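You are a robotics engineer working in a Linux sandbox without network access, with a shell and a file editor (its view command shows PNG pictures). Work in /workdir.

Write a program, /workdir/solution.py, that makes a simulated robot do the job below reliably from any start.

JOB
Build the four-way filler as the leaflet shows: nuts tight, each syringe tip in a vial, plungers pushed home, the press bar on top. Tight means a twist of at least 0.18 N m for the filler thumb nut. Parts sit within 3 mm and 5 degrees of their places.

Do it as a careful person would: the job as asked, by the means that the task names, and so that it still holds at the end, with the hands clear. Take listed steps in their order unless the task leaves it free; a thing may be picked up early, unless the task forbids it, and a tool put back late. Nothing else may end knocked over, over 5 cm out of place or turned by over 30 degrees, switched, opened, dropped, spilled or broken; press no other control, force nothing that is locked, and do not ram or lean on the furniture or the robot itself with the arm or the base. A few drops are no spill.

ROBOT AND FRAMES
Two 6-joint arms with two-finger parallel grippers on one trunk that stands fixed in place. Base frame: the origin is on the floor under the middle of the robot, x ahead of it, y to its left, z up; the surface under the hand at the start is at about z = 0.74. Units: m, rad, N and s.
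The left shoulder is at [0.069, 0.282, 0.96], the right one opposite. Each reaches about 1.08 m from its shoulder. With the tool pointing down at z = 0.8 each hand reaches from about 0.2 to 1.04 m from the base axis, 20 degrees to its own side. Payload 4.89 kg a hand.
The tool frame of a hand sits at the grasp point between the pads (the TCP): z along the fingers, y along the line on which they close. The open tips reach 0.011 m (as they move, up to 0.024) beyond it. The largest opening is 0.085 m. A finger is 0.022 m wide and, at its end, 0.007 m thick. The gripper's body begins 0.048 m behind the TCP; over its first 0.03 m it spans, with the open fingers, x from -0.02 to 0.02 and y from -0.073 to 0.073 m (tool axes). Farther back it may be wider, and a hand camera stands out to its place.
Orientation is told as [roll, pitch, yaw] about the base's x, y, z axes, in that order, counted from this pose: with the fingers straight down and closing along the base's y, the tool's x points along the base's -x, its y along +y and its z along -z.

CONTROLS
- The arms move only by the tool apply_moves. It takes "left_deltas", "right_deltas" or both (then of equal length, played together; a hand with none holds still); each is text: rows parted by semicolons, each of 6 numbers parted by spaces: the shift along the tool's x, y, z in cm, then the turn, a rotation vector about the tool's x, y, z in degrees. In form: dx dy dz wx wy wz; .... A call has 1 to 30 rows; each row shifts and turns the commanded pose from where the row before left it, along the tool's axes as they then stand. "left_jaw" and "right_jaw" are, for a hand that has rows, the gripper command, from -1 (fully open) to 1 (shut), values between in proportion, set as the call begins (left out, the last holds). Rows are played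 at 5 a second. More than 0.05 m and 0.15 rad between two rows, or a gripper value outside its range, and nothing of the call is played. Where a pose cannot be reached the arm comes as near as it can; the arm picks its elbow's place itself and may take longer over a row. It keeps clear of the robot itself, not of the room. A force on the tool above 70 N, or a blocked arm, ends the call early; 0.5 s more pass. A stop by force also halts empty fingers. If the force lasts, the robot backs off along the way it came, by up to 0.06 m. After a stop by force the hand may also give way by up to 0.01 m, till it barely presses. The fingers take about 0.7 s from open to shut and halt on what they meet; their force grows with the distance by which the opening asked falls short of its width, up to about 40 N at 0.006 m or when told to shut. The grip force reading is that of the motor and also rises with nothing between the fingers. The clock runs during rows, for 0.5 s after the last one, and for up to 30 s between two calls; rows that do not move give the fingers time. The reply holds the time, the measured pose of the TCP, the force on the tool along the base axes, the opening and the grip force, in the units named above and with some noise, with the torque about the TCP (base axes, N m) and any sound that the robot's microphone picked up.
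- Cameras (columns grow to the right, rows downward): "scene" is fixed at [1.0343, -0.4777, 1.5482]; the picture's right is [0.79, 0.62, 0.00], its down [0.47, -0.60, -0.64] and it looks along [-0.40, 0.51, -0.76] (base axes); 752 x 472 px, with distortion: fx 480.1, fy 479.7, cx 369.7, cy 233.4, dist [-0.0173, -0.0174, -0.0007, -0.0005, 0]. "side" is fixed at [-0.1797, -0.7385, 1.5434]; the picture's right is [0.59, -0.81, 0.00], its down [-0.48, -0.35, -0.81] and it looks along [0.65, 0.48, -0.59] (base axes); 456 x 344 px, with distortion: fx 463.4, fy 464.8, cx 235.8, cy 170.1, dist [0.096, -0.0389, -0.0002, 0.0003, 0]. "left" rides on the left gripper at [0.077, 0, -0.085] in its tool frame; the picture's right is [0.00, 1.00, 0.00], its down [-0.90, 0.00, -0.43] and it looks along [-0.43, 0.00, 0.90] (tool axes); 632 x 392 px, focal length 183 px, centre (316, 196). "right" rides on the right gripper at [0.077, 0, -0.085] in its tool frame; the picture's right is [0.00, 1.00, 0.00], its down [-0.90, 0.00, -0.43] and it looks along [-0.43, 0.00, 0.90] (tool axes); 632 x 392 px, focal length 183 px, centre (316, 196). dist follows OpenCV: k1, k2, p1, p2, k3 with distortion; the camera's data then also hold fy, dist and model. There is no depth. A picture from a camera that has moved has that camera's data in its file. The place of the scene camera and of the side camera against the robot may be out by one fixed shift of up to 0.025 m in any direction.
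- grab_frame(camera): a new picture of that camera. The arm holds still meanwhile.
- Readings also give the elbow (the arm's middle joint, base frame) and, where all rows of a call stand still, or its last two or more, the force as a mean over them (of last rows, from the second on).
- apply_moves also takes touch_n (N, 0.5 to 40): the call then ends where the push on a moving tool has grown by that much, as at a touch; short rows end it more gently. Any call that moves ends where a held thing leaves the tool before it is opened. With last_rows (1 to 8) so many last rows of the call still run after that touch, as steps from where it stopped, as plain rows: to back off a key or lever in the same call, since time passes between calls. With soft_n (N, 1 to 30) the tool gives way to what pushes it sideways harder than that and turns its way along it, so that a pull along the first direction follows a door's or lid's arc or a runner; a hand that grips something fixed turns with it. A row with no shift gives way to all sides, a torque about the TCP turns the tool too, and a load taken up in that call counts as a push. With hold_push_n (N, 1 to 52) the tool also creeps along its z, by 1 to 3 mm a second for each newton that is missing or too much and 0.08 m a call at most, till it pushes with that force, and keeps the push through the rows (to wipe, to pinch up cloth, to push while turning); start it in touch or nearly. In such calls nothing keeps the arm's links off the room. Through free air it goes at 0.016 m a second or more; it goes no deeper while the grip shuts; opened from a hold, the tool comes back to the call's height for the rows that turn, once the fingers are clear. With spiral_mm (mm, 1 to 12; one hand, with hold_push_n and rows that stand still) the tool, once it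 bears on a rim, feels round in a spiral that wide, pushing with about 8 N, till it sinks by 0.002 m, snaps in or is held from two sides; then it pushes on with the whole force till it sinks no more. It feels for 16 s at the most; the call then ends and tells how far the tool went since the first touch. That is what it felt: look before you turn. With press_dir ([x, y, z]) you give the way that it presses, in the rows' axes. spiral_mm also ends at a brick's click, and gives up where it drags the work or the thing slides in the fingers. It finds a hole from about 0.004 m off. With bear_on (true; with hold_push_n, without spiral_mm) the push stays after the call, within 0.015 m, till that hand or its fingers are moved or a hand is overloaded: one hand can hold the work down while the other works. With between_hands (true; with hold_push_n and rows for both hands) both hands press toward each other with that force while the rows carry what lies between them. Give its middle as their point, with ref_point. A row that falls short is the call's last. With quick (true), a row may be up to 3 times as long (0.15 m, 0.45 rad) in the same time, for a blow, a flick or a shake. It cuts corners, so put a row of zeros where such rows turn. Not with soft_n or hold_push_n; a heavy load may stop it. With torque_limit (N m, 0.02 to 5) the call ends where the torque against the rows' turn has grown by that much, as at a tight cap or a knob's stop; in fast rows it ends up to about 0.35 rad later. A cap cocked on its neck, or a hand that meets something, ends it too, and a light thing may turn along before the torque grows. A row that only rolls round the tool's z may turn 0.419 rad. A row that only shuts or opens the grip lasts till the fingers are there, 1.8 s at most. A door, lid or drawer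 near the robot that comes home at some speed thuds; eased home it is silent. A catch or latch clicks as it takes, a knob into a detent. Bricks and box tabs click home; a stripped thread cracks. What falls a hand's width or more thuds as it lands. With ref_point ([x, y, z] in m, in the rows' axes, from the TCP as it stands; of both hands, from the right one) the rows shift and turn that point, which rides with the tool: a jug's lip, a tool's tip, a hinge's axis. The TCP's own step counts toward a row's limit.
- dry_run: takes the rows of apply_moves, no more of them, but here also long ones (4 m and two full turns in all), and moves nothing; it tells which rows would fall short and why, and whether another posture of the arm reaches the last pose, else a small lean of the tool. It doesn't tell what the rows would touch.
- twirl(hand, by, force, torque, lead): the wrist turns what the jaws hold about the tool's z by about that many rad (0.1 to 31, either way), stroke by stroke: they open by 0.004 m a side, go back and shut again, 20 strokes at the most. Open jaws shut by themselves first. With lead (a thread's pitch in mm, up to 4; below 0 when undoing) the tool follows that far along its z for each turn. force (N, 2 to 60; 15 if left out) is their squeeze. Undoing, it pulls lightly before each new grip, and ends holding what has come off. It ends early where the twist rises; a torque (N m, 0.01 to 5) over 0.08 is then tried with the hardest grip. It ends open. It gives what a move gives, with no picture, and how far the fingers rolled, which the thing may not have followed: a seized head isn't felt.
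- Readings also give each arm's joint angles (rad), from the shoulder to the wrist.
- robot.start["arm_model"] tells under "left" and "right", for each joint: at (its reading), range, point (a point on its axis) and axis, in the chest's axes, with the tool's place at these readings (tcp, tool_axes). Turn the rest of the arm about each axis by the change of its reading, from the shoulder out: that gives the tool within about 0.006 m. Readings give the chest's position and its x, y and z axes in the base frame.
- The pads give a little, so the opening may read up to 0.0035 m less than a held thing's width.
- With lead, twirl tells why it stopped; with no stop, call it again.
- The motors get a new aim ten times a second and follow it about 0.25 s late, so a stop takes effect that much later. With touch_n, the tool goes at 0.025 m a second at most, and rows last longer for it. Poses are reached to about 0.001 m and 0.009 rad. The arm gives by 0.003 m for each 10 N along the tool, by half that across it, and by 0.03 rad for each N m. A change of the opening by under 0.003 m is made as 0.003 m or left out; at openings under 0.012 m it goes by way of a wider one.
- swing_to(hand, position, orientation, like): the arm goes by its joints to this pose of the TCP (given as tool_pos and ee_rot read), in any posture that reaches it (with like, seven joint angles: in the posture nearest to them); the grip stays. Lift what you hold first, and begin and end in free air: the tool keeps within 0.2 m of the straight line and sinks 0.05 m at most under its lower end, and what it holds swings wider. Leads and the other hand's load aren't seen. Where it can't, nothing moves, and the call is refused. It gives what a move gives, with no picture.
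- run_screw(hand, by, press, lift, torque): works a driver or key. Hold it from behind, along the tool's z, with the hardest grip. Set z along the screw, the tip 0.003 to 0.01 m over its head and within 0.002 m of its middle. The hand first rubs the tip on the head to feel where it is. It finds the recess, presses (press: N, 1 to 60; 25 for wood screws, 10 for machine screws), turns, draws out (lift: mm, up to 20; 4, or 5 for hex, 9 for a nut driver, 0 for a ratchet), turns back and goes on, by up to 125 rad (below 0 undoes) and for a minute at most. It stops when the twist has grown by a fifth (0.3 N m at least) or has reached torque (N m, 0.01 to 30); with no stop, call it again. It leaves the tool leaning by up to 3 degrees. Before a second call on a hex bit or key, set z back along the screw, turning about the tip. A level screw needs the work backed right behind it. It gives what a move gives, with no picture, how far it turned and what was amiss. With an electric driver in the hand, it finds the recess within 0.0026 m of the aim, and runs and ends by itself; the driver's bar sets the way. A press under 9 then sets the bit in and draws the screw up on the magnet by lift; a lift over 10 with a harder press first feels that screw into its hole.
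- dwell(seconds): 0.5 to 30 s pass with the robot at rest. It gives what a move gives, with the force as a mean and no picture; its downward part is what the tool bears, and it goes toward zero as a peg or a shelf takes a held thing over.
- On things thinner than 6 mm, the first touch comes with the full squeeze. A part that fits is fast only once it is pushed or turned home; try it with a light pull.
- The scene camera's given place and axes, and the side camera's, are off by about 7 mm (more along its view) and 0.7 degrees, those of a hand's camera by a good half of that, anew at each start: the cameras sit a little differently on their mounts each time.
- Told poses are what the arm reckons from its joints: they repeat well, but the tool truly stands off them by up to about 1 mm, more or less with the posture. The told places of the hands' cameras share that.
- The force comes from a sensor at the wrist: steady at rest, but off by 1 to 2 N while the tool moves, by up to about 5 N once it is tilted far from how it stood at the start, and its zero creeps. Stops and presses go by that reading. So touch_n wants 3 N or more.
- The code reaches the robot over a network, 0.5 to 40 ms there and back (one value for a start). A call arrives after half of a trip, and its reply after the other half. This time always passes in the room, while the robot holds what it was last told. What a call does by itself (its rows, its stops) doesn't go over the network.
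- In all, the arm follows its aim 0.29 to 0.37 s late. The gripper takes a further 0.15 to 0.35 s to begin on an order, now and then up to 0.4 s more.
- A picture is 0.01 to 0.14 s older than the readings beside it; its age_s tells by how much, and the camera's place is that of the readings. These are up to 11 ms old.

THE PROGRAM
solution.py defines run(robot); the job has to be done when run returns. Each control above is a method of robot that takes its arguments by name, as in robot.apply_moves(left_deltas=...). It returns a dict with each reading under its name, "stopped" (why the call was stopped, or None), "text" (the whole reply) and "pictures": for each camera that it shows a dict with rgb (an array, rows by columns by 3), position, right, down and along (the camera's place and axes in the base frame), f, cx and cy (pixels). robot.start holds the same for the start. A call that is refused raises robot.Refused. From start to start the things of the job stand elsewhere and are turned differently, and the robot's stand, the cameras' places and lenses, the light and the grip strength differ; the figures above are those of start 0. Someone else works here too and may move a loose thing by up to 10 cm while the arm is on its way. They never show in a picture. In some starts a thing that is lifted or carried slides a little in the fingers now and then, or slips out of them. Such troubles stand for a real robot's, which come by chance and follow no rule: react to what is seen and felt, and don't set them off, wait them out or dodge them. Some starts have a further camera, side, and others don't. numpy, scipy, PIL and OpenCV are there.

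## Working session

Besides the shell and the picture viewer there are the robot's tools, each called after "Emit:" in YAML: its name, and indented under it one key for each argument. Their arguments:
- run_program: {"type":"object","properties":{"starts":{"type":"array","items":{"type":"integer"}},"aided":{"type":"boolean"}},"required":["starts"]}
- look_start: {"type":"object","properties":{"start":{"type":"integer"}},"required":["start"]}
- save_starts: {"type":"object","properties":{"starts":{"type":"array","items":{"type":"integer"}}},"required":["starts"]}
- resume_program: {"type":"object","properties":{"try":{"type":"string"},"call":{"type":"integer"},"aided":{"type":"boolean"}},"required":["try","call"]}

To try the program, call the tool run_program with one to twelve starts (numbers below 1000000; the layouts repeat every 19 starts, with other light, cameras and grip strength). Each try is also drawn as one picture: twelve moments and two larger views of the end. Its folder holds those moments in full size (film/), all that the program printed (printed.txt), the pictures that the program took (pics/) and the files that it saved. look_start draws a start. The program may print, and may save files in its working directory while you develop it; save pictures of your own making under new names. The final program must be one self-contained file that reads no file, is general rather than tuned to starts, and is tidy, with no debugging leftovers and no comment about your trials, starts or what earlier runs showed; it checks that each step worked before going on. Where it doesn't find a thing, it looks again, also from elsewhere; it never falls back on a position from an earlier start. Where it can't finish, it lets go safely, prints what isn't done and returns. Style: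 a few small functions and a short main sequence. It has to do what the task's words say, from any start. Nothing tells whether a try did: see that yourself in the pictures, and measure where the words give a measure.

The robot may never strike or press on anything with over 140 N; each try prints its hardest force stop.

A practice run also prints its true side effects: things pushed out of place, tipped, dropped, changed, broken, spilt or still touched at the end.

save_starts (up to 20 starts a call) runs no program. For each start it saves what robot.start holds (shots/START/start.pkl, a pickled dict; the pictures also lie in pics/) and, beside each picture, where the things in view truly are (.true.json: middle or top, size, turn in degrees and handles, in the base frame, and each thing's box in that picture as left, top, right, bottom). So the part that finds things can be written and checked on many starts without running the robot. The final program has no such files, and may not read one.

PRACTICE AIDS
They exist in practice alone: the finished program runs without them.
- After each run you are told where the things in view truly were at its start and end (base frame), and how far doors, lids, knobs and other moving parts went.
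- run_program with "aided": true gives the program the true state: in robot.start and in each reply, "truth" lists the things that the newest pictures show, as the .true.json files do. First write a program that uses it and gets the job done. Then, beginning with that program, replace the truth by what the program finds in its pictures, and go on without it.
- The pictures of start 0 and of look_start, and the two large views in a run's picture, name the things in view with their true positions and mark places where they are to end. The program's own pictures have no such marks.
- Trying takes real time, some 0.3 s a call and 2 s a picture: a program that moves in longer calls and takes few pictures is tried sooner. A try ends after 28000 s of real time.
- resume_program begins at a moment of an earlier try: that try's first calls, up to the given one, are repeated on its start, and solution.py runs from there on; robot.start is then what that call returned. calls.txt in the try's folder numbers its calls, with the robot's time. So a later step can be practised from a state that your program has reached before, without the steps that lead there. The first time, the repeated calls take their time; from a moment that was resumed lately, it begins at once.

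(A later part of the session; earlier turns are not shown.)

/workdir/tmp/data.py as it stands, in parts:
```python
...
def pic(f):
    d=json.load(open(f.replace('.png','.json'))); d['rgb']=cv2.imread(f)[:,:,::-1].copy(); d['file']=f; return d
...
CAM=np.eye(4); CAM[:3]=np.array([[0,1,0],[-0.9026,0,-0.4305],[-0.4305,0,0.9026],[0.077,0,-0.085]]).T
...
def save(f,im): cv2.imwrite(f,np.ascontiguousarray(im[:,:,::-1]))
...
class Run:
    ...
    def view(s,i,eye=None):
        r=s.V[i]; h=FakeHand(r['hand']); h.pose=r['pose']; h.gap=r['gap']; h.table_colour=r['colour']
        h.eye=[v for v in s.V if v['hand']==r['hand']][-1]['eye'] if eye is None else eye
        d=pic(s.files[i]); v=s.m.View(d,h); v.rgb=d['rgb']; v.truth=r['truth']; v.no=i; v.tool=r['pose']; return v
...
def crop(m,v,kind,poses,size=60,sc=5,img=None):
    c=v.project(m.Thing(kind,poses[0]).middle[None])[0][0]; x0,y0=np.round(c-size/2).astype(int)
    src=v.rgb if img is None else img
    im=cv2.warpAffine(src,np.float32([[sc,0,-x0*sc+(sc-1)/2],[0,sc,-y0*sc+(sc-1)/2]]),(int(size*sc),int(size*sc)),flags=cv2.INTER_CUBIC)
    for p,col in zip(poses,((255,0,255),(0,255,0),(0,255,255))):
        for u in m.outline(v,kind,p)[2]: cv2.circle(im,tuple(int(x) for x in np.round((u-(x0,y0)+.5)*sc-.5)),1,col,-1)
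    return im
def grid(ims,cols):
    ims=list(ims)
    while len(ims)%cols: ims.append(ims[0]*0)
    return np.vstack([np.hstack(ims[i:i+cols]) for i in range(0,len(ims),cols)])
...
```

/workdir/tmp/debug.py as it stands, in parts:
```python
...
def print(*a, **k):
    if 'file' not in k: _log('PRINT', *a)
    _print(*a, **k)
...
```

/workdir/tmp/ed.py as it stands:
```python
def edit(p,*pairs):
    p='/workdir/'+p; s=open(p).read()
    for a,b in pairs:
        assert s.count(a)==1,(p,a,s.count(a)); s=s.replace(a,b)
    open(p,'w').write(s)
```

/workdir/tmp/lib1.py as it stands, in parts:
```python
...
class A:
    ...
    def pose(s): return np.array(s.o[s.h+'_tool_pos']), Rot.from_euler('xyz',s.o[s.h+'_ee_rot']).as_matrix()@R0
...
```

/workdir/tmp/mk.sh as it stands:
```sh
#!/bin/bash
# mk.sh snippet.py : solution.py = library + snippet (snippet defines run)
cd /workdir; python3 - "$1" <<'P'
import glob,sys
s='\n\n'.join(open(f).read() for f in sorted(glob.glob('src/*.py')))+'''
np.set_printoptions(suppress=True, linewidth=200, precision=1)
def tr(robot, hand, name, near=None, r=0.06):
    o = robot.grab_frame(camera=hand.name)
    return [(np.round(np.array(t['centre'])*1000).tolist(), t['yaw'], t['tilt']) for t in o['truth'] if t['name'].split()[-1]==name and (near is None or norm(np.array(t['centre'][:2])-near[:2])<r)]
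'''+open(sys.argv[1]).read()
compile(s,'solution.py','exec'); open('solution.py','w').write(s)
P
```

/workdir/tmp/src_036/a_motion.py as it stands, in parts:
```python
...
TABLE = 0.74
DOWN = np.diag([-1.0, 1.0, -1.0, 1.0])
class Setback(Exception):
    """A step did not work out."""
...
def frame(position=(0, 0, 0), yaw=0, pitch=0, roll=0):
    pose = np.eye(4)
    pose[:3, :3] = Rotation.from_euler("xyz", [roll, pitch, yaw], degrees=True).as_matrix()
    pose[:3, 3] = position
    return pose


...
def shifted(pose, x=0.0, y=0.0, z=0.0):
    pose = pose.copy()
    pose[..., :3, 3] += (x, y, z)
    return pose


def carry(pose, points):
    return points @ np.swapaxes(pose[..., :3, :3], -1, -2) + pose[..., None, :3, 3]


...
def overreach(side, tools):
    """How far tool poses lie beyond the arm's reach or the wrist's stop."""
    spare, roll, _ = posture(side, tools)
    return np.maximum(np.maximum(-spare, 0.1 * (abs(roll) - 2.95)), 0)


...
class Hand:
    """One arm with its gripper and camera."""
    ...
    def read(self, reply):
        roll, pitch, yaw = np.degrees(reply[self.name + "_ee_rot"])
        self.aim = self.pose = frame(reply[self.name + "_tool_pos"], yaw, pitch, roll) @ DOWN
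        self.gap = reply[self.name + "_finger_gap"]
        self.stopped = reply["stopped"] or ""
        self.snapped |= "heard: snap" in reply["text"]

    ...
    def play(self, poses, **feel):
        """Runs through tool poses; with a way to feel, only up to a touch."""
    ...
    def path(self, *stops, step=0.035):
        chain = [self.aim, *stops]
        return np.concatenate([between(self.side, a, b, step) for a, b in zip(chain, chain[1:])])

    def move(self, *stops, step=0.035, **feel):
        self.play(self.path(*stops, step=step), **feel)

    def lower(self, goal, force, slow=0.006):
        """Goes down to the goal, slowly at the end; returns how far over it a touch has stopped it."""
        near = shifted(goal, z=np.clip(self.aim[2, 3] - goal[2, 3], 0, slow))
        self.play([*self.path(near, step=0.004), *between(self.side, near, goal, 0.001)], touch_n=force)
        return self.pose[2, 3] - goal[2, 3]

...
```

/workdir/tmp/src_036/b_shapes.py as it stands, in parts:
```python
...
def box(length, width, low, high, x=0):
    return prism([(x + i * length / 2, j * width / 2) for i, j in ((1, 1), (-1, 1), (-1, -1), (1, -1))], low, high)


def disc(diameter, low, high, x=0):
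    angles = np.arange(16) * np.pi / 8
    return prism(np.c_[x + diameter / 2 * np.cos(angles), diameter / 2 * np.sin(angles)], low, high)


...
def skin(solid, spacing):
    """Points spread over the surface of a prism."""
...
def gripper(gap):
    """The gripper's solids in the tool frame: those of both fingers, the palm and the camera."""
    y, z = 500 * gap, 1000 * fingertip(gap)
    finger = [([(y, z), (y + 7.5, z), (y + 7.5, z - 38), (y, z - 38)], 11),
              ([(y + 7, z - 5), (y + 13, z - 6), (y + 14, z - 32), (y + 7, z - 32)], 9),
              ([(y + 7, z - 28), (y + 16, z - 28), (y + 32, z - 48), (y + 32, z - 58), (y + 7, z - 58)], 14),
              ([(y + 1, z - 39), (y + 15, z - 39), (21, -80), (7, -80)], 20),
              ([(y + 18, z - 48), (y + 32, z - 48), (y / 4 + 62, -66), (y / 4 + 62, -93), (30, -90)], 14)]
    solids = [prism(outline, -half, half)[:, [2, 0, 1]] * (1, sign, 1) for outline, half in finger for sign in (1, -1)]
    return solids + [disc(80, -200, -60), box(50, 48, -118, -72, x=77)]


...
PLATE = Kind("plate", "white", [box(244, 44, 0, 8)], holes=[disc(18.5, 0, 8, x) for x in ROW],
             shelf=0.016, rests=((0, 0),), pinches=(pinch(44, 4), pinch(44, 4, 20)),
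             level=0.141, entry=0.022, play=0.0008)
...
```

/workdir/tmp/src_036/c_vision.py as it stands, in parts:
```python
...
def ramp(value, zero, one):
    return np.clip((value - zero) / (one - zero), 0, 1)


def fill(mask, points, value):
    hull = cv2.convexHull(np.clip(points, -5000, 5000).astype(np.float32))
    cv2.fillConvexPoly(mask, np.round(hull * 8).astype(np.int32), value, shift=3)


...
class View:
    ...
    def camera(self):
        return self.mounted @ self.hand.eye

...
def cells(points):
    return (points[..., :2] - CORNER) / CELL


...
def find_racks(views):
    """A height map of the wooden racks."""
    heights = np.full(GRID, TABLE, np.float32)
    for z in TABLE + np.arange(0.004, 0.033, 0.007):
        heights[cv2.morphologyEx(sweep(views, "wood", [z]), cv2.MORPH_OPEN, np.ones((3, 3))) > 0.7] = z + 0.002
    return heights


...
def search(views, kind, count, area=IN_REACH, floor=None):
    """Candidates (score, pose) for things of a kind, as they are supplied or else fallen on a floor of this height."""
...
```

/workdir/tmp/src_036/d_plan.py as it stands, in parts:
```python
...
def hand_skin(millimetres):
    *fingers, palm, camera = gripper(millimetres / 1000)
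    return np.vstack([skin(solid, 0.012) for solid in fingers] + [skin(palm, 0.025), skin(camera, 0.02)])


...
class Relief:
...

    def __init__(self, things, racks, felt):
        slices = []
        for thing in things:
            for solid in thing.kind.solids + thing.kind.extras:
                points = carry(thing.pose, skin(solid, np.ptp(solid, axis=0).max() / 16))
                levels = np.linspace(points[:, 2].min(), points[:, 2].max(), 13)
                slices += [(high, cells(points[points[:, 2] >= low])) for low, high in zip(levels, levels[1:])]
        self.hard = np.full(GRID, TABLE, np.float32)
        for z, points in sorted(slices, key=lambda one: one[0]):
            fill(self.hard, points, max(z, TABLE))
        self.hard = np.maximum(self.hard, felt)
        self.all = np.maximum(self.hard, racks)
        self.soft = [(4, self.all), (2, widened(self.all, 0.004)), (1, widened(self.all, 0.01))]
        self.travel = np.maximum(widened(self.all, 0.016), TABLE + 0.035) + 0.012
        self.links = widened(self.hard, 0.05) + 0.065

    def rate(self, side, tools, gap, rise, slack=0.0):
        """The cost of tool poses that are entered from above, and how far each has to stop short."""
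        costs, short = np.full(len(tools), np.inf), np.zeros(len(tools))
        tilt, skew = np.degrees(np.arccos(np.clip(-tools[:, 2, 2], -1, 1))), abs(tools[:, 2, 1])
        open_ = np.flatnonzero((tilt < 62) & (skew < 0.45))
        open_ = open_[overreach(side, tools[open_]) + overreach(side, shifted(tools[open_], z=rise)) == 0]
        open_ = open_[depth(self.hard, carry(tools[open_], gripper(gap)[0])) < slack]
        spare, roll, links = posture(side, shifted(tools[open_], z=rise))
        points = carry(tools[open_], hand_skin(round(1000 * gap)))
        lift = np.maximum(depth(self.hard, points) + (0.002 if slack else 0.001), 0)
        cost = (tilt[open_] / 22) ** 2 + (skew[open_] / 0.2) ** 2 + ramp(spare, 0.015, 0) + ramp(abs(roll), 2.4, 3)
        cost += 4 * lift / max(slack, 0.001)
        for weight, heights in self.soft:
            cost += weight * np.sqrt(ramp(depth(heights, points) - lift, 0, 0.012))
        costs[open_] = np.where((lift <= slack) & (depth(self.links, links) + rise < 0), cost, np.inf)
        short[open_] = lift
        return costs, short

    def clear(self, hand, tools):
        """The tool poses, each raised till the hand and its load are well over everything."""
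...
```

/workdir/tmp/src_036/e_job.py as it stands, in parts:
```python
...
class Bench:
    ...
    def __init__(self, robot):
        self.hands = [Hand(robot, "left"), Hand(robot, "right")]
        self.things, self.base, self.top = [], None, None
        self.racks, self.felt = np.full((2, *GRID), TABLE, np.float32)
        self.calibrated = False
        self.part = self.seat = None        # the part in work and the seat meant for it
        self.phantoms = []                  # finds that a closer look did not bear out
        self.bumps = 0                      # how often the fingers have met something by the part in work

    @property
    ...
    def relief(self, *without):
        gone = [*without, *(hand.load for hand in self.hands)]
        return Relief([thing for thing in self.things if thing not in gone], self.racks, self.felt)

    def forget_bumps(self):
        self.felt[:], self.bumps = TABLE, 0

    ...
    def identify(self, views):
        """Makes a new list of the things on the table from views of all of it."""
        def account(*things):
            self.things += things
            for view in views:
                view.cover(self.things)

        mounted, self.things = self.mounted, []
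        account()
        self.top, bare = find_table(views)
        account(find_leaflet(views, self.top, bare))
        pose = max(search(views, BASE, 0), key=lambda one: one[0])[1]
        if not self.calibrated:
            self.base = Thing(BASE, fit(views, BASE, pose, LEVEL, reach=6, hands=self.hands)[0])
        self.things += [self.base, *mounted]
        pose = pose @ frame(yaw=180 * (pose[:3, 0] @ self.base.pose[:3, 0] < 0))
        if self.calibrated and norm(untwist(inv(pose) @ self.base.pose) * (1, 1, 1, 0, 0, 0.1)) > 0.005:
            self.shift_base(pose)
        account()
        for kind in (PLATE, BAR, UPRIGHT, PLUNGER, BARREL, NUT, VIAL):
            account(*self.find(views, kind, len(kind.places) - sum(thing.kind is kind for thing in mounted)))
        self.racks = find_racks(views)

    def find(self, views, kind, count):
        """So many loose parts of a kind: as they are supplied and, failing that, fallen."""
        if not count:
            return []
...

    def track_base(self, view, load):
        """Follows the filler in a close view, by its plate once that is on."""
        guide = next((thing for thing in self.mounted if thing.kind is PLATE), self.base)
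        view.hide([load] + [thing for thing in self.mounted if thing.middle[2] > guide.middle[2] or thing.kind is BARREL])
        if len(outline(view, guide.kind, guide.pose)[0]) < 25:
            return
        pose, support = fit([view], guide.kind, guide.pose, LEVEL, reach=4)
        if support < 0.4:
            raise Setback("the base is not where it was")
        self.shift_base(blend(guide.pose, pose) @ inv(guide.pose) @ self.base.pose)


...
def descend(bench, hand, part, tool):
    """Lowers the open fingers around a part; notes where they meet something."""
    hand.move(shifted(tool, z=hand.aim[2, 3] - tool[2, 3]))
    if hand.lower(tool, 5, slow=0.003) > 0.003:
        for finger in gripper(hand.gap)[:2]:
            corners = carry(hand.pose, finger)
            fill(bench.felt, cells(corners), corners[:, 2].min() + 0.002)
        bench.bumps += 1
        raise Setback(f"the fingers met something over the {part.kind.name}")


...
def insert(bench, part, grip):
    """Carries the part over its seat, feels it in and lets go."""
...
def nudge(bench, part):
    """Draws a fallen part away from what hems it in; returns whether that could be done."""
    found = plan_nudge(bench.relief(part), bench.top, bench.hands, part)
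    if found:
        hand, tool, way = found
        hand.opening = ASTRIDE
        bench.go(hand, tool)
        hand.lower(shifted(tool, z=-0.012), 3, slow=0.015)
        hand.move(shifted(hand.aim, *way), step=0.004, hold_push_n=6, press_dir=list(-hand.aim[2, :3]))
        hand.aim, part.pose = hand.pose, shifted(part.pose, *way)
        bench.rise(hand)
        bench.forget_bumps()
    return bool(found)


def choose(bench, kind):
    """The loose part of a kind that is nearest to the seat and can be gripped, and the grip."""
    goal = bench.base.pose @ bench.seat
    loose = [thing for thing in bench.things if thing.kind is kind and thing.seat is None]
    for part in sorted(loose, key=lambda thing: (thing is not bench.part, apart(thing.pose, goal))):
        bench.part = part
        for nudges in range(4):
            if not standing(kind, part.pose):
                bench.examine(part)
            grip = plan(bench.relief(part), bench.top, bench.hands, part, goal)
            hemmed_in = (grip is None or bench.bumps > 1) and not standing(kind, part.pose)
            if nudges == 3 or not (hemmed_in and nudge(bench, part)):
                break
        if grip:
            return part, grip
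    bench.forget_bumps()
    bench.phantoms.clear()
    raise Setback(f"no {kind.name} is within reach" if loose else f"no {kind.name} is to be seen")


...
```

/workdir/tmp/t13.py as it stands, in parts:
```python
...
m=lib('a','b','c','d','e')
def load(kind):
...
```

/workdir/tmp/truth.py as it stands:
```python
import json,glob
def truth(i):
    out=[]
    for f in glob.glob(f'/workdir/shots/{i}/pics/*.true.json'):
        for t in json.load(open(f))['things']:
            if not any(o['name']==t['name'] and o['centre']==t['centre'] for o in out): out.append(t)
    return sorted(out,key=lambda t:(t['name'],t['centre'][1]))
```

View /workdir/runs/038_start73/film.png

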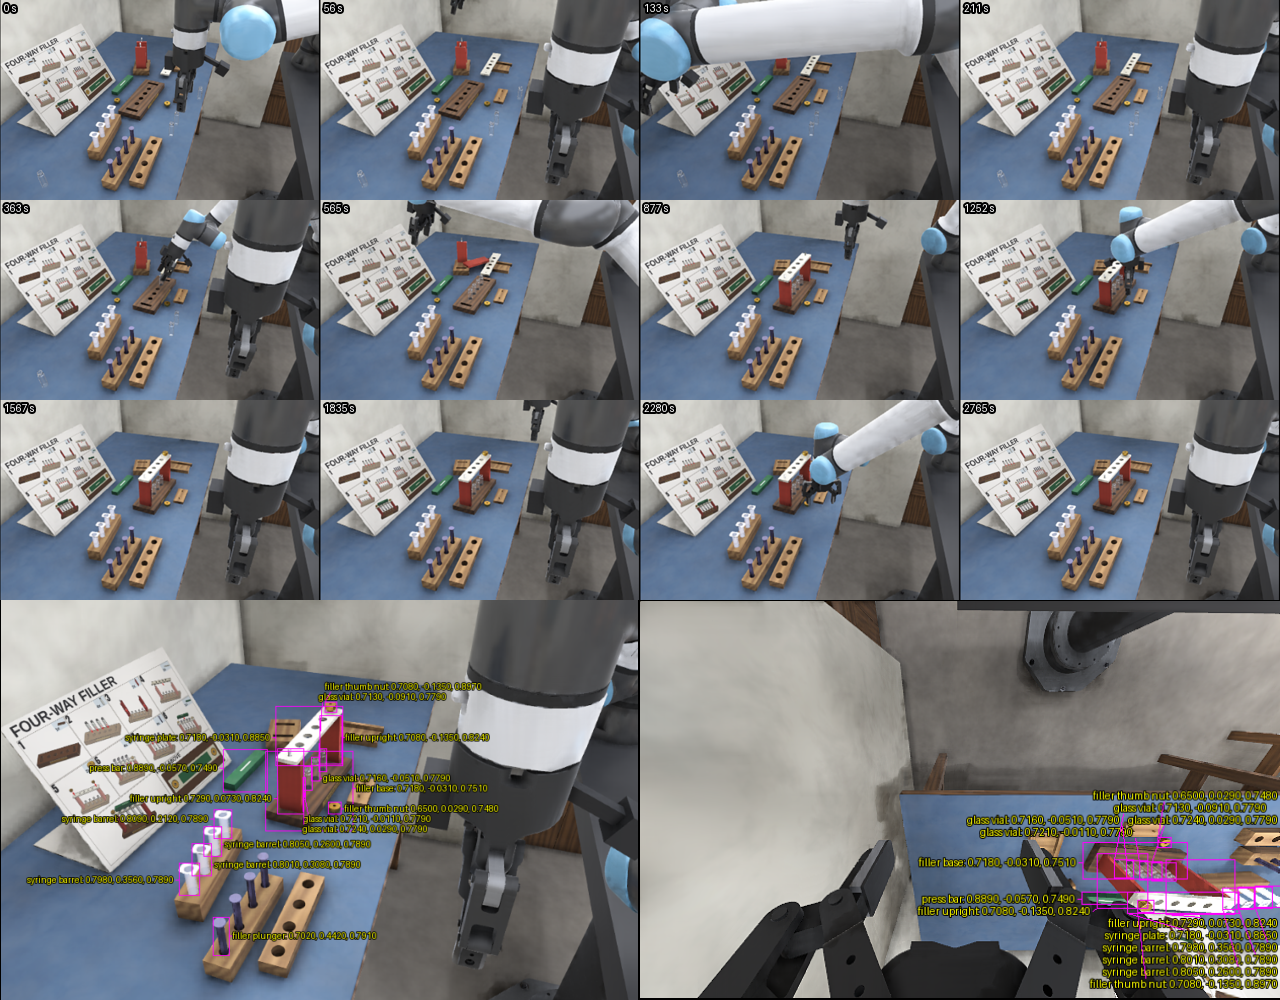

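```bash
cd /workdir && python3 - <<'E'
import sys; sys.path.insert(0,'tmp')
from data import *
for i,ns in ((73,(361,)),(63,(321,))):
    d=glob.glob(f'runs/03[78]_start{i}')[0]
    fs=sorted((f for f in glob.glob(d+'/pics/*.png') if '/000_' not in f),key=lambda f:int(f.split('/')[-1].split('_')[0]))
    g=[int(l.split()[0]) for l in open(d+'/calls.txt') if 'grab' in l]
    print(len(fs),len(g))
    for f,c in zip(fs,g):
        if int(f.split('/')[-1].split('_')[0]) in ns:
            p=pic(f); C=np.eye(4); C[:3]=np.array([p[k] for k in ('right','down','along','position')]).T
            print(f,c); print(C@np.linalg.inv(CAM)); print(''.join(open(d+'/calls.txt').readlines()[c-2:c+6]))
E
cat > tmp/s1.py <<'E'
def run(robot):
    h = Hand(robot, 'left'); h.opening = 0.038
    print('start', h.pose[:3].round(3).tolist())
    top = h.pose.copy()
    def touch(tool, label):
        h.move(tool)
        o = robot.dwell(seconds=1); F0, M0 = np.array(o['left_ft_force']), np.array(o['left_moment'])
        h.lower(shifted(tool, z=0.765 - tool[2, 3]), 5, slow=0.003)
        st = h.stopped
        if st: h.play([shifted(h.aim, z=-0.002)] * 2)
        o = robot.dwell(seconds=1); F, M = np.array(o['left_ft_force']) - F0, np.array(o['left_moment']) - M0
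        print(label, 'at', (h.pose[:3, 3] * 1000).round(1), bool(st), 'F', F, 'M', (M * 1000).round(0), 'r', (np.cross(F, M) / F.dot(F) * 1000).round(0))
        robot.grab_frame(camera='scene'); robot.grab_frame(camera='left')
        h.move(tool)
    touch(top, 'as run')
    for dx in (-0.005, -0.01, -0.02): touch(shifted(top, x=dx), f'dx {dx}')
E
tmp/mk.sh tmp/s1.py
```

```text
360 360
runs/038_start73/pics/361_left.png 317
[[-1.     0.026  0.002  0.651]
 [ 0.026  1.    -0.002  0.031]
 [-0.002 -0.002 -1.     0.842]
 [ 0.     0.     0.     1.   ]]
316 818.5 s apply_moves
317 818.5 s grab_frame
318 819.4 s apply_moves
319 822.2 s apply_moves
320 823.4 s apply_moves
321 824.3 s apply_moves
322 832.0 s apply_moves
323 833.6 s apply_moves

162 162
runs/037_start63/pics/321_left.png 280
[[-0.561  0.828 -0.001  0.653]
 [ 0.828  0.561  0.003  0.023]
 [ 0.003  0.    -1.     0.842]
 [ 0.     0.     0.     1.   ]]
279 694.4 s apply_moves
280 694.4 s grab_frame
281 695.2 s apply_moves
282 698.4 s apply_moves
283 699.4 s apply_moves
284 700.2 s apply_moves
285 705.4 s apply_moves
286 705.4 s grab_frame
```

Emit:
resume_program:
  try: "038_start73"
  call: 317
  aided: true

```text
start 73: the program ran to its end; ended at 859 s after 30 calls; force stops 0; side effects: none; picture: runs/039_start73/film.png
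truly, at the start (base frame, m): filler base middle [0.76, 0.019, 0.751], turned -95.0 degrees; filler upright middle [0.851, -0.204, 0.824], turned -75.0 degrees; filler upright middle [0.867, -0.265, 0.824], turned -75.0 degrees; syringe plate middle [0.722, -0.307, 0.76], turned -91.0 degrees; glass vial middle [0.588, 0.2, 0.773], turned -172.0 degrees; syringe barrel middle [0.798, 0.356, 0.789], turned -86.0 degrees; glass vial middle [0.888, 0.514, 0.773], turned 3.0 degrees; syringe barrel middle [0.801, 0.308, 0.789], turned -86.0 degrees; glass vial middle [0.585, 0.135, 0.773], turned 141.0 degrees; syringe barrel middle [0.805, 0.26, 0.789], turned -86.0 degrees; glass vial middle [0.529, -0.056, 0.773], turned -48.0 degrees; syringe barrel middle [0.809, 0.212, 0.789], turned -86.0 degrees; press bar middle [0.889, -0.057, 0.749], turned 85.0 degrees; filler thumb nut middle [0.65, 0.029, 0.748], turned -16.0 degrees; filler thumb nut middle [0.86, 0.069, 0.748], turned -93.0 degrees; filler plunger middle [0.702, 0.442, 0.791], turned -93.0 degrees
truly, at the end (base frame, m): filler base middle [0.718, -0.031, 0.751], turned -96.0 degrees; filler upright middle [0.708, -0.136, 0.824], turned -96.0 degrees; filler upright middle [0.729, 0.073, 0.824], turned -96.0 degrees; syringe plate middle [0.718, -0.032, 0.885], turned -96.0 degrees; glass vial middle [0.721, -0.011, 0.779], turned -8.0 degrees; syringe barrel middle [0.798, 0.356, 0.789], turned -86.0 degrees; glass vial middle [0.724, 0.029, 0.779], turned -50.0 degrees; syringe barrel middle [0.801, 0.308, 0.789], turned -86.0 degrees; glass vial middle [0.716, -0.051, 0.779], turned -140.0 degrees; syringe barrel middle [0.805, 0.26, 0.789], turned -86.0 degrees; glass vial middle [0.713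, -0.091, 0.779], turned 97.0 degrees; syringe barrel middle [0.809, 0.212, 0.789], turned -86.0 degrees; press bar middle [0.889, -0.057, 0.749], turned 85.0 degrees; filler thumb nut middle [0.65, 0.029, 0.748], turned -16.0 degrees; filler thumb nut middle [0.86, 0.069, 0.748], turned -93.0 degrees; filler plunger middle [0.702, 0.442, 0.791], turned -93.0 degrees
start [[-1.0, 0.026, 0.002, 0.65], [0.026, 1.0, -0.002, 0.03], [-0.002, -0.002, -1.0, 0.842]]
as run at [650.9  28.9 805.2] True F [-0.1  0.1  3.5] M [  60. -260.   30.] r [74. 17.  2.]
dx -0.005 at [645.4  29.5 764.7] False F [ 0.5 -0.2  0.9] M [20. 50. 20.] r [-45.   7.  26.]
dx -0.01 at [640.5  29.8 764.5] False F [-0.6 -0.5  0.9] M [  70. -100.    0.] r [63. 44. 67.]
dx -0.02 at [630.4  28.9 768.9] True F [-0.8  2.2  4.1] M [-340.  -30.  -30.] r [  3. -64.  35.]
```

```bash
cd /workdir && cat > tmp/s2.py <<'E'
import pickle
def run(robot):
    h, r = Hand(robot, 'left'), Hand(robot, 'right'); h.opening = 0.038
    h.move(shifted(h.pose, z=0.2)); r.move(shifted(r.pose, z=0.03))
    at = (0.52, 0.06, 1.02)
    # right camera looks along +y at the left hand
    cam = np.array([0.52, -0.16, 1.14]); best = None
    for yaw, roll in product((90, -90), (-90, -65, 65, 90, 115, -115)):
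        T = frame(pitch=0) @ frame(roll=roll) @ frame(yaw=yaw) @ DOWN
        look = T[:3, :3] @ (-0.43, 0, 0.9)
        T[:3, 3] = cam - T[:3, :3] @ (0.077, 0, -0.085)
        if look[1] > 0.97 and overreach(-1, T) == 0 and (best is None or T[2, 2] < best[2, 2]): best = T
    h.move(frame(at) @ DOWN)
    r.move(shifted(best, y=-0.1), best)
    out = []
    for yaw in (0, 45, 90, -45, -90, -135):
        h.move(frame(at, yaw) @ DOWN); h.play([h.aim] * 2)
        p = robot.grab_frame(camera='right')['pictures']['right']; out.append((h.pose, h.gap, p))
    pickle.dump(out, open('side.pkl', 'wb'))
E
tmp/mk.sh tmp/s2.py
```

```text
(no output)
```

Emit:
resume_program:
  try: "038_start73"
  call: 317
  aided: true

```text
start 73: the program ran to its end; ended at 848 s after 22 calls; force stops 0; side effects: none; picture: runs/040_start73/film.png
truly, at the start (base frame, m): filler base middle [0.76, 0.019, 0.751], turned -95.0 degrees; filler upright middle [0.851, -0.204, 0.824], turned -75.0 degrees; filler upright middle [0.867, -0.265, 0.824], turned -75.0 degrees; syringe plate middle [0.722, -0.307, 0.76], turned -91.0 degrees; glass vial middle [0.588, 0.2, 0.773], turned -172.0 degrees; syringe barrel middle [0.798, 0.356, 0.789], turned -86.0 degrees; glass vial middle [0.888, 0.514, 0.773], turned 3.0 degrees; syringe barrel middle [0.801, 0.308, 0.789], turned -86.0 degrees; glass vial middle [0.585, 0.135, 0.773], turned 141.0 degrees; syringe barrel middle [0.805, 0.26, 0.789], turned -86.0 degrees; glass vial middle [0.529, -0.056, 0.773], turned -48.0 degrees; syringe barrel middle [0.809, 0.212, 0.789], turned -86.0 degrees; press bar middle [0.889, -0.057, 0.749], turned 85.0 degrees; filler thumb nut middle [0.65, 0.029, 0.748], turned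 -16.0 degrees; filler thumb nut middle [0.86, 0.069, 0.748], turned -93.0 degrees; filler plunger middle [0.702, 0.442, 0.791], turned -93.0 degrees
truly, at the end (base frame, m): filler base middle [0.718, -0.031, 0.751], turned -96.0 degrees; filler upright middle [0.708, -0.136, 0.824], turned -96.0 degrees; filler upright middle [0.729, 0.073, 0.824], turned -96.0 degrees; syringe plate middle [0.718, -0.032, 0.885], turned -96.0 degrees; glass vial middle [0.721, -0.011, 0.779], turned -8.0 degrees; syringe barrel middle [0.798, 0.356, 0.789], turned -86.0 degrees; glass vial middle [0.724, 0.029, 0.779], turned -50.0 degrees; syringe barrel middle [0.801, 0.308, 0.789], turned -86.0 degrees; glass vial middle [0.716, -0.051, 0.779], turned -140.0 degrees; syringe barrel middle [0.805, 0.26, 0.789], turned -86.0 degrees; glass vial middle [0.713, -0.091, 0.779], turned 97.0 degrees; syringe barrel middle [0.809, 0.212, 0.789], turned -86.0 degrees; press bar middle [0.889, -0.057, 0.749], turned 85.0 degrees; filler thumb nut middle [0.65, 0.029, 0.748], turned -16.0 degrees; filler thumb nut middle [0.86, 0.069, 0.748], turned -93.0 degrees; filler plunger middle [0.702, 0.442, 0.791], turned -93.0 degrees
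```

```bash
cd /workdir && cat > tmp/t46.py <<'E'
from t13 import *
S=pickle.load(open(sorted(glob.glob('runs/*/side.pkl'))[-1],'rb')); ims=[]
for pose,gap,p in S:
    C=np.eye(4); C[:3]=np.array([p[k] for k in ('right','down','along','position')]).T
    sc=2.2; im=cv2.resize(p['rgb'],None,fx=sc,fy=sc,interpolation=cv2.INTER_CUBIC)
    im=np.uint8(255*(im/255.)**.6)
    for s in m.gripper(gap):
        l=m.carry(np.linalg.inv(C)@pose,s); u=(l[:,:2]/l[:,2:]*p['f']+(p['cx'],p['cy'])+.5)*sc
        cv2.polylines(im,[np.int32(cv2.convexHull(np.float32(u)))],True,(255,0,255),1)
    ims.append(im[:,440:950][::-1,::-1] if C[2,1]>0 else im[:,440:950])
save('tmp/o.png',grid(ims,3))
E
python3 tmp/t46.py
```

```text
(no output)
```

View /workdir/tmp/o.png

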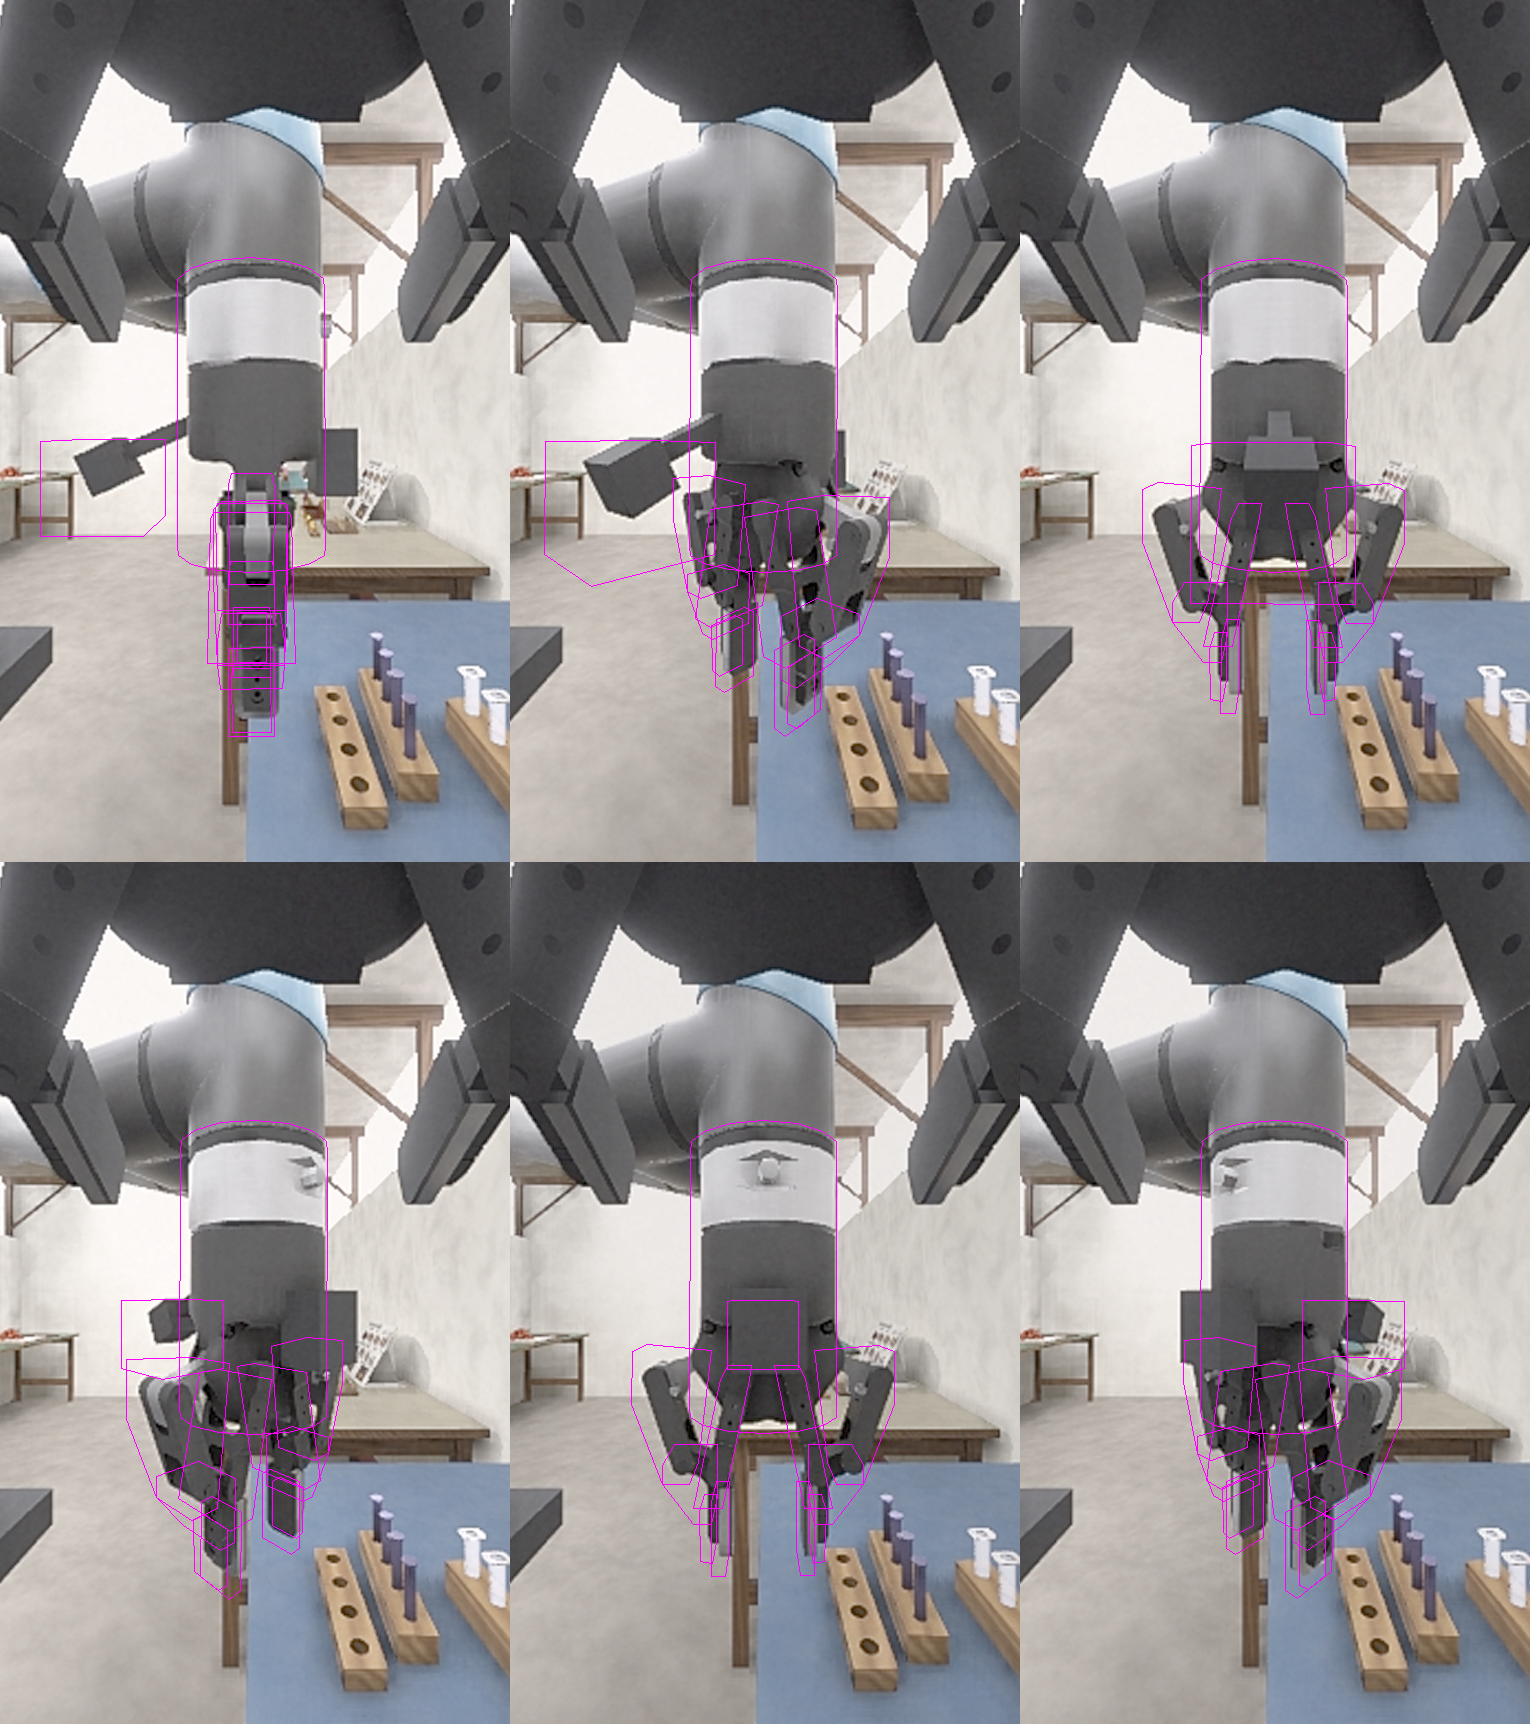

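```bash
cd /workdir && python3 - <<'E'
import sys; sys.path.insert(0,'tmp')
from ed import edit
edit('src/b_shapes.py',
 ('those of both fingers, the palm and the camera."""','those of both fingers, the connector, the palm and the camera."""'),
 ('return solids + [disc(80, -200, -60),','return solids + [box(28, 40, -120, -82, x=-41), disc(80, -200, -60),'))
edit('src/d_plan.py',
 ('''    *fingers, palm, camera = gripper(millimetres / 1000)
    return np.vstack([skin(solid, 0.012) for solid in fingers] +''','''    *small, palm, camera = gripper(millimetres / 1000)
    return np.vstack([skin(solid, 0.012) for solid in small] +'''),
 ('''    def __init__(self, things, racks, felt):
        slices = []
''','''    def __init__(self, things, racks, felt, balked=()):
        self.balked, slices = balked, []
'''),
 ('''        costs[open_] = np.where(''','''        for tool in self.balked:
            cost += 12 * ramp(norm((tools[open_] - tool) * (1, 1, 1, 20), axis=(1, 2)), 0.8, 0.3)
        costs[open_] = np.where('''))
edit('src/e_job.py',
 ('''        self.bumps = 0                      # how often the fingers have met something by the part in work
''','''        self.balked = []                    # tool poses by the part in work that the hand did not get down to
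'''),
 ('self.racks, self.felt)\n','self.racks, self.felt, self.balked)\n'),
 ('self.felt[:], self.bumps = TABLE, 0','self.felt[:], self.balked = TABLE, []'),
 ('''        bench.bumps += 1
        raise Setback(f"the fingers met''','''        bench.balked.append(tool)
        raise Setback(f"the hand met'''),
 ('bench.bumps > 1','len(bench.balked) > 1'),
 ('''    bench.forget_bumps()
    bench.phantoms.clear()
''','''    bench.felt[:], bench.phantoms = TABLE, []
'''),
 ('''        self.racks = find_racks(views)
''','''        self.racks = find_racks(views)
        for thing in self.things:
            if thing.kind is PLATE and thing.seat is None:      # it hides its tray
                fill(self.top, cells(carry(thing.pose, PLATE.points)), 0)
'''))
E
cat tmp/t21.py; grep -h "flange_turn" runs/03[0156]_*/log.txt | awk '{print $4, $NF}' | python3 -c "
import sys,numpy as np
a=np.array([[float(x) for x in l.split()] for l in sys.stdin if l.split()[1]!='true']); e=a[:,0]+a[:,1]
print(len(a),'err mean',e.mean().round(2),'sd',e.std().round(2),np.percentile(abs(e),[50,90,99,100]).round(1))
k=abs(a[:,0])<2.5; print('accepted',k.sum(),'true',np.percentile(abs(a[k,1]),[50,90,99,100]).round(1)); print(np.histogram(abs(a[:,0]),[0,1,1.5,2,2.5,5,10,90])[0]); print(a[abs(e)>1.6])"
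```

```text
# random fallen poses: does the planner get the part to its seat?
from t13 import *
import time,collections
rng=np.random.default_rng(int(sys.argv[2]) if len(sys.argv)>2 else 0); K={k.name:k for k in m.PARTS}[sys.argv[1]]
LIE={'vial':[(90,0),(180,0)],'upright':[(90,0),(0,90)],'plate':[(0,0),(180,0)],'nut':[(45,0),(90,0),(180,0),(0,0)],'barrel':[(86,0),(0,84)],'plunger':[(87,0)],'bar':[(0,90),(0,180),(0,0)]}[K.name]
IM=[]; res=collections.defaultdict(list); t0=time.time()
for s in (0,1,5,6,8,9,12,13,16):
    R=Run(m,f'runs/028_start{s}'); F=[f for f in R.F if f['who']=='plan' and f['kind']==K.name and f['ok']]
    for lie in LIE:
        f=F[rng.integers(len(F))]; things,part,relief,top,H=state(m,R,f); a=part.pose[:2,3].copy()
        for _ in range(500):
            xy=a+(f['seat'][:2,3]-a)*rng.random()+rng.normal(0,.04,2)
            pose=m.frame((*xy,m.TABLE),rng.random()*360)@m.resting(K,*lie)
            if m.depth(relief.all,m.carry(pose,m.thing_skin(K)))<0.0005: break
        part.pose=pose; out=''
        for n in range(4):
            g=m.plan(relief,top,H,part,f['seat'])
            if g is None:
                out+='X'; c=sum(np.isfinite(m.rate_holds(relief,h,K,part.pose)[0]).sum() for h in H)
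                im=show(m,relief,None,box=(.3,1.3,-.8,.8),sc=1); pts=m.cells(m.carry(part.pose,m.thing_skin(K))); top_=m.cells(m.carry(part.pose,K.pinches[0][0][None,:3,3]))[0]
                for p in pts: cv2.circle(im,(int(799-p[1]),int(499-p[0])),0,(255,255,255))
                cv2.circle(im,(int(799-top_[1]),int(499-top_[0])),3,(255,0,255),-1)
                im=im[50:400,150:650].copy(); cv2.putText(im,f'{K.name} {s} {lie} step{n} holds {c}',(5,20),0,.6,(255,255,255)); IM.append(im); break
            out+='S' if g.seated else 'r'
            if g.seated: break
            part.pose=g.goal
        res[lie].append(out+(f'({s}:{xy.round(2)})' if out[-1]!='S' else ''))
for k,v in res.items(): print(K.name,k,*v)
IM and cv2.imwrite(f'tmp/o_{K.name}.png',grid(IM[:9],3))
print(f'{time.time()-t0:.0f}s')
125 err mean 0.03 sd 1.09 [0.6 1.9 3.3 3.5]
accepted 86 true [0.5 1.8 3.2 3.5]
[57 18 10  1 26  9  4]
[[ 1.7  0.2]
 [-3.5  0.6]
 [-5.1  2.7]
 [-4.5  2.1]
 [ 3.1 -1. ]
 [-1.1 -1. ]
 [-3.6  5.5]
 [ 0.   3.5]
 [-1.7 -0.2]
 [-3.8  5.4]
 [ 0.   1.8]
 [-3.2 -0.1]
 [-4.   0.9]
 [ 1.3 -3.1]
 [ 8.3 -5.1]
 [ 2.6 -0.2]]
```

```bash
cd /workdir && cat > tmp/t47.py <<'E'
from t13 import *
import re
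rows=[]
for d in sorted(glob.glob('runs/03[0156]_start*')):
    L=open(d+'/log.txt').read().split('\n'); R=Run(m,d); seat=None
    T=[v['truth'] for v in R.V]
    for k,l in enumerate(L):
        g=re.search(r'mount ======== plunger (-?\d+)',l)
        if g: seat=int(g[1])
        g=re.match(r'\s*(\d+) +\d+ flange_turn (\S+) true err\[(.*)\] tilt \S+ yaw (\S+)',l)
        if not g: continue
        call=int(g[1]); idx=[i for i,v in enumerate(R.V) if v['call']<=call][-2:]
        f=[f for f in R.F if f['who']=='peck' and f['kind']=='plunger' and f['views'][0]<idx[0]][-1]
        goal=f['tool']@f['hold']
        base=[f for f in R.F if f['who']=='track_base' and f['views'][0]<idx[0]][-1]
        bs=[t for t in R.V[idx[-1]]['truth'] if 'barrel' in t['name']]
        if not bs: continue
        t=min(bs,key=lambda t:np.linalg.norm(t['centre'][:2]-goal[:2,3]))
        if np.linalg.norm(t['centre'][:2]-goal[:2,3])>.01: continue
        yaw=t['yaw']+float(g[4])
        pose=m.frame((*(t['centre'][:2]+np.array(g[3].split()[:2],float)/1000),.805),yaw)
        last=[u for tt in T[idx[-1]:] for u in tt or [] if 'barrel' in u['name'] and np.linalg.norm(np.subtract(u['centre'],t['centre']))<.006][-1]
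        rows.append((d,seat,idx,pose,float(g[2]),-float(g[4]),last['yaw']-t['yaw']))
pickle.dump(rows,open('tmp/fl.pkl','wb'))
for s in (-60,-20,20,60):
    a=np.array([r[4:] for r in rows if r[1]==s]); e=a[:,0]-a[:,1]; k=abs(a[:,0])<2.5
    print(s,len(a),'err sd',e.std().round(2),'max',abs(e).max().round(1),'later turn',np.sort(a[k,2])[[0,1,2,-3,-2,-1]].round(1))
ims=[]
for r in sorted(rows,key=lambda r:-abs(r[4]-r[5]))[:8]:
    R=Run(m,r[0]); print(r[0],r[1],r[4:],[int(1000*np.linalg.norm(R.view(i).camera[:3,3]-r[3][:3,3]-(0,0,.086))) for i in r[2]])
    for i in r[2]:
        v=R.view(i); ims.append(crop(m,v,m.FLANGE,[r[3]@m.frame(yaw=r[5])],size=70,sc=4))
save('tmp/o.png',grid(ims,4))
E
python3 tmp/t47.py
```

```text
-60 30 err sd 0.7 max 1.9 later turn [-3. -1.  0.  0.  0.  0.]
-20 30 err sd 0.98 max 2.4 later turn [0. 0. 0. 0. 1. 1.]
20 34 err sd 1.39 max 3.5 later turn [ 0.  0.  0.  0.  1. 17.]
60 31 err sd 1.06 max 2.9 later turn [0. 0. 0. 0. 0. 3.]
runs/031_start3 20 (0.0, -3.5, 0.0) [134, 133]
runs/035_start6 20 (-3.2, 0.1, 3.0) [140, 135]
runs/036_start12 20 (8.3, 5.1, -4.0) [140, 144]
runs/035_start6 20 (-4.0, -0.9, 4.0) [141, 136]
runs/030_start29 60 (-3.5, -0.6, 0.0) [136, 140]
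runs/030_start36 60 (-4.5, -2.1, 1.0) [146, 146]
runs/036_start14 -20 (2.6, 0.2, 0.0) [127, 132]
runs/030_start30 60 (-5.1, -2.7, 2.0) [140, 143]
```

View /workdir/tmp/o.png

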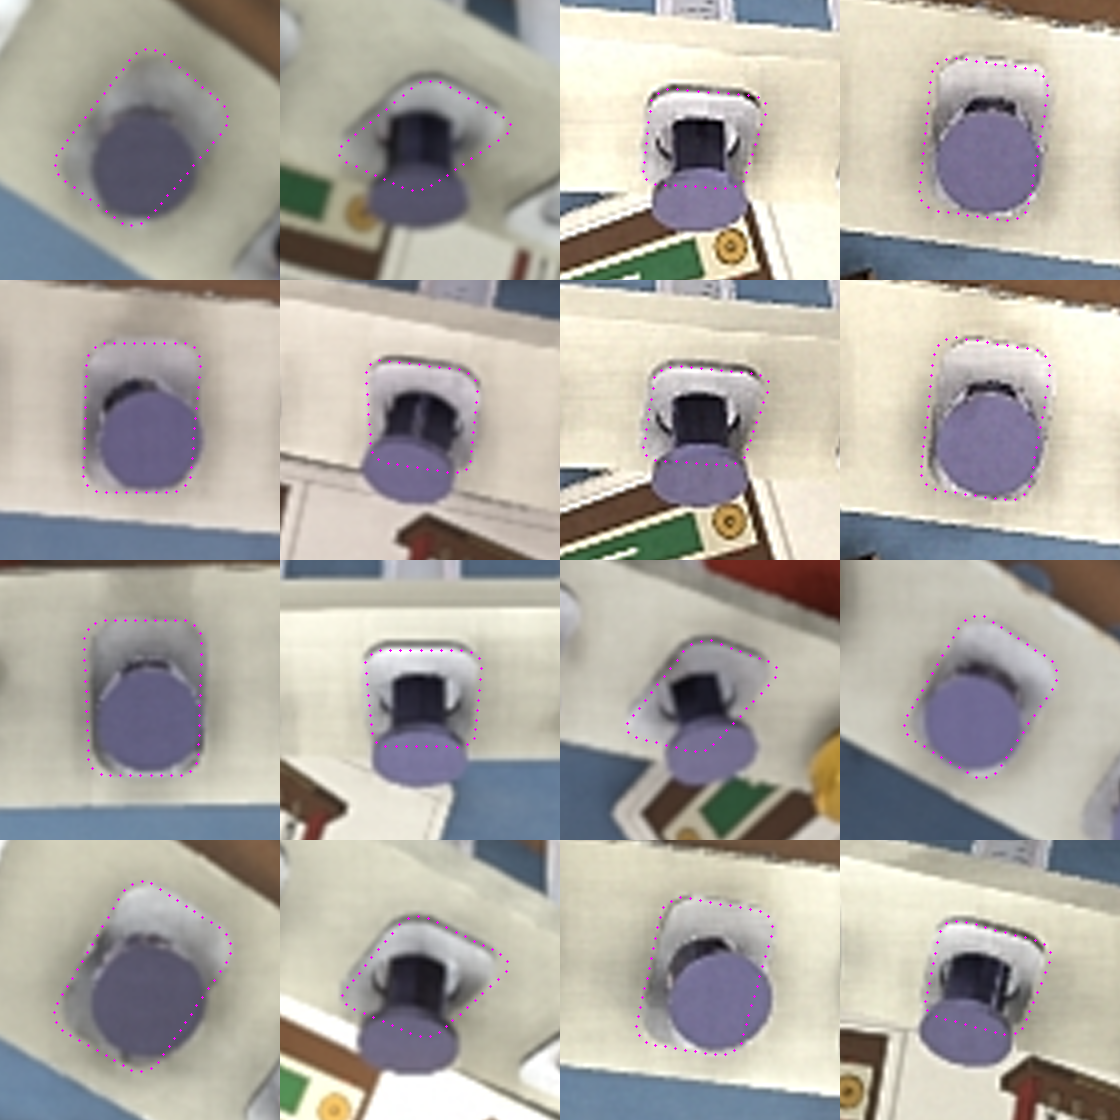

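```bash
cd /workdir && cat > tmp/t48.py <<'E'
from t13 import *
for r in pickle.load(open('tmp/fl.pkl','rb')):
    if abs(r[4])<2.5 and abs(r[6])>=1:
        R=Run(m,r[0]); print(r[0],r[1],r[4:]); prev=None
        for i in range(r[2][-1],len(R.V)):
            u=[u for u in R.V[i]['truth'] or [] if 'barrel' in u['name'] and np.linalg.norm(np.subtract(u['centre'][:2],r[3][:2,3]))<.008]
            if u:
                if prev and u[0]['yaw']!=prev[1] and abs(r[6])>1:
                    print('   calls',prev[0],'->',R.V[i]['call'],prev[1],u[0]['yaw'])
                    print(''.join('      '+l[:150].rstrip()+'\n' for l in open(r[0]+'/log.txt') if prev[0]<=int(l[:4])<=R.V[i]['call'] and 'fit' not in l),end='')
                prev=(R.V[i]['call'],u[0]['yaw'])
E
python3 tmp/t48.py
```

```text
runs/030_start30 -20 (0.9, 0.4, 1.0)
runs/031_start8 20 (0.5, 1.6, 17.0)
   calls 1266 -> 1279 -78.0 -56.0
      1269  3418 pick gap 30.0 off[0.7 0.  0.4]
      1272  3424 DROP bar 13 29 [ 776.2 -114.   872. ]
      1272  3424 PRINT Setback: the bar was dropped by the harness
   calls 1390 -> 1396 -56.0 -61.0
      1393  3726 pick gap 18.1 off[ 0.6  0.  -0.6]
runs/035_start14 -60 (-0.1, 0.2, -3.0)
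   calls 1030 -> 1041 88.0 85.0
      1033  2841 pick gap 29.9 off[ 0.4  0.  -0. ]
      1036  2851   * apply_moves stopped in row 1 (right hand): the held thing left the tool; the commanded pose is now the measured one [ 700.5 -153.6  946
      1036  2851 PRINT Setback: the right arm was stopped: stopped in row 1 (right hand): the held thing left the tool; the commanded pose is now the measur
runs/035_start14 -20 (0.0, -1.8, 1.0)
runs/035_start14 20 (1.0, 0.3, 1.0)
runs/035_start14 60 (-1.5, -1.7, 3.0)
   calls 1030 -> 1041 -94.0 -91.0
      1033  2841 pick gap 29.9 off[ 0.4  0.  -0. ]
      1036  2851   * apply_moves stopped in row 1 (right hand): the held thing left the tool; the commanded pose is now the measured one [ 700.5 -153.6  946
      1036  2851 PRINT Setback: the right arm was stopped: stopped in row 1 (right hand): the held thing left the tool; the commanded pose is now the measur
runs/035_start17 -60 (-0.2, 0.2, -1.0)
```

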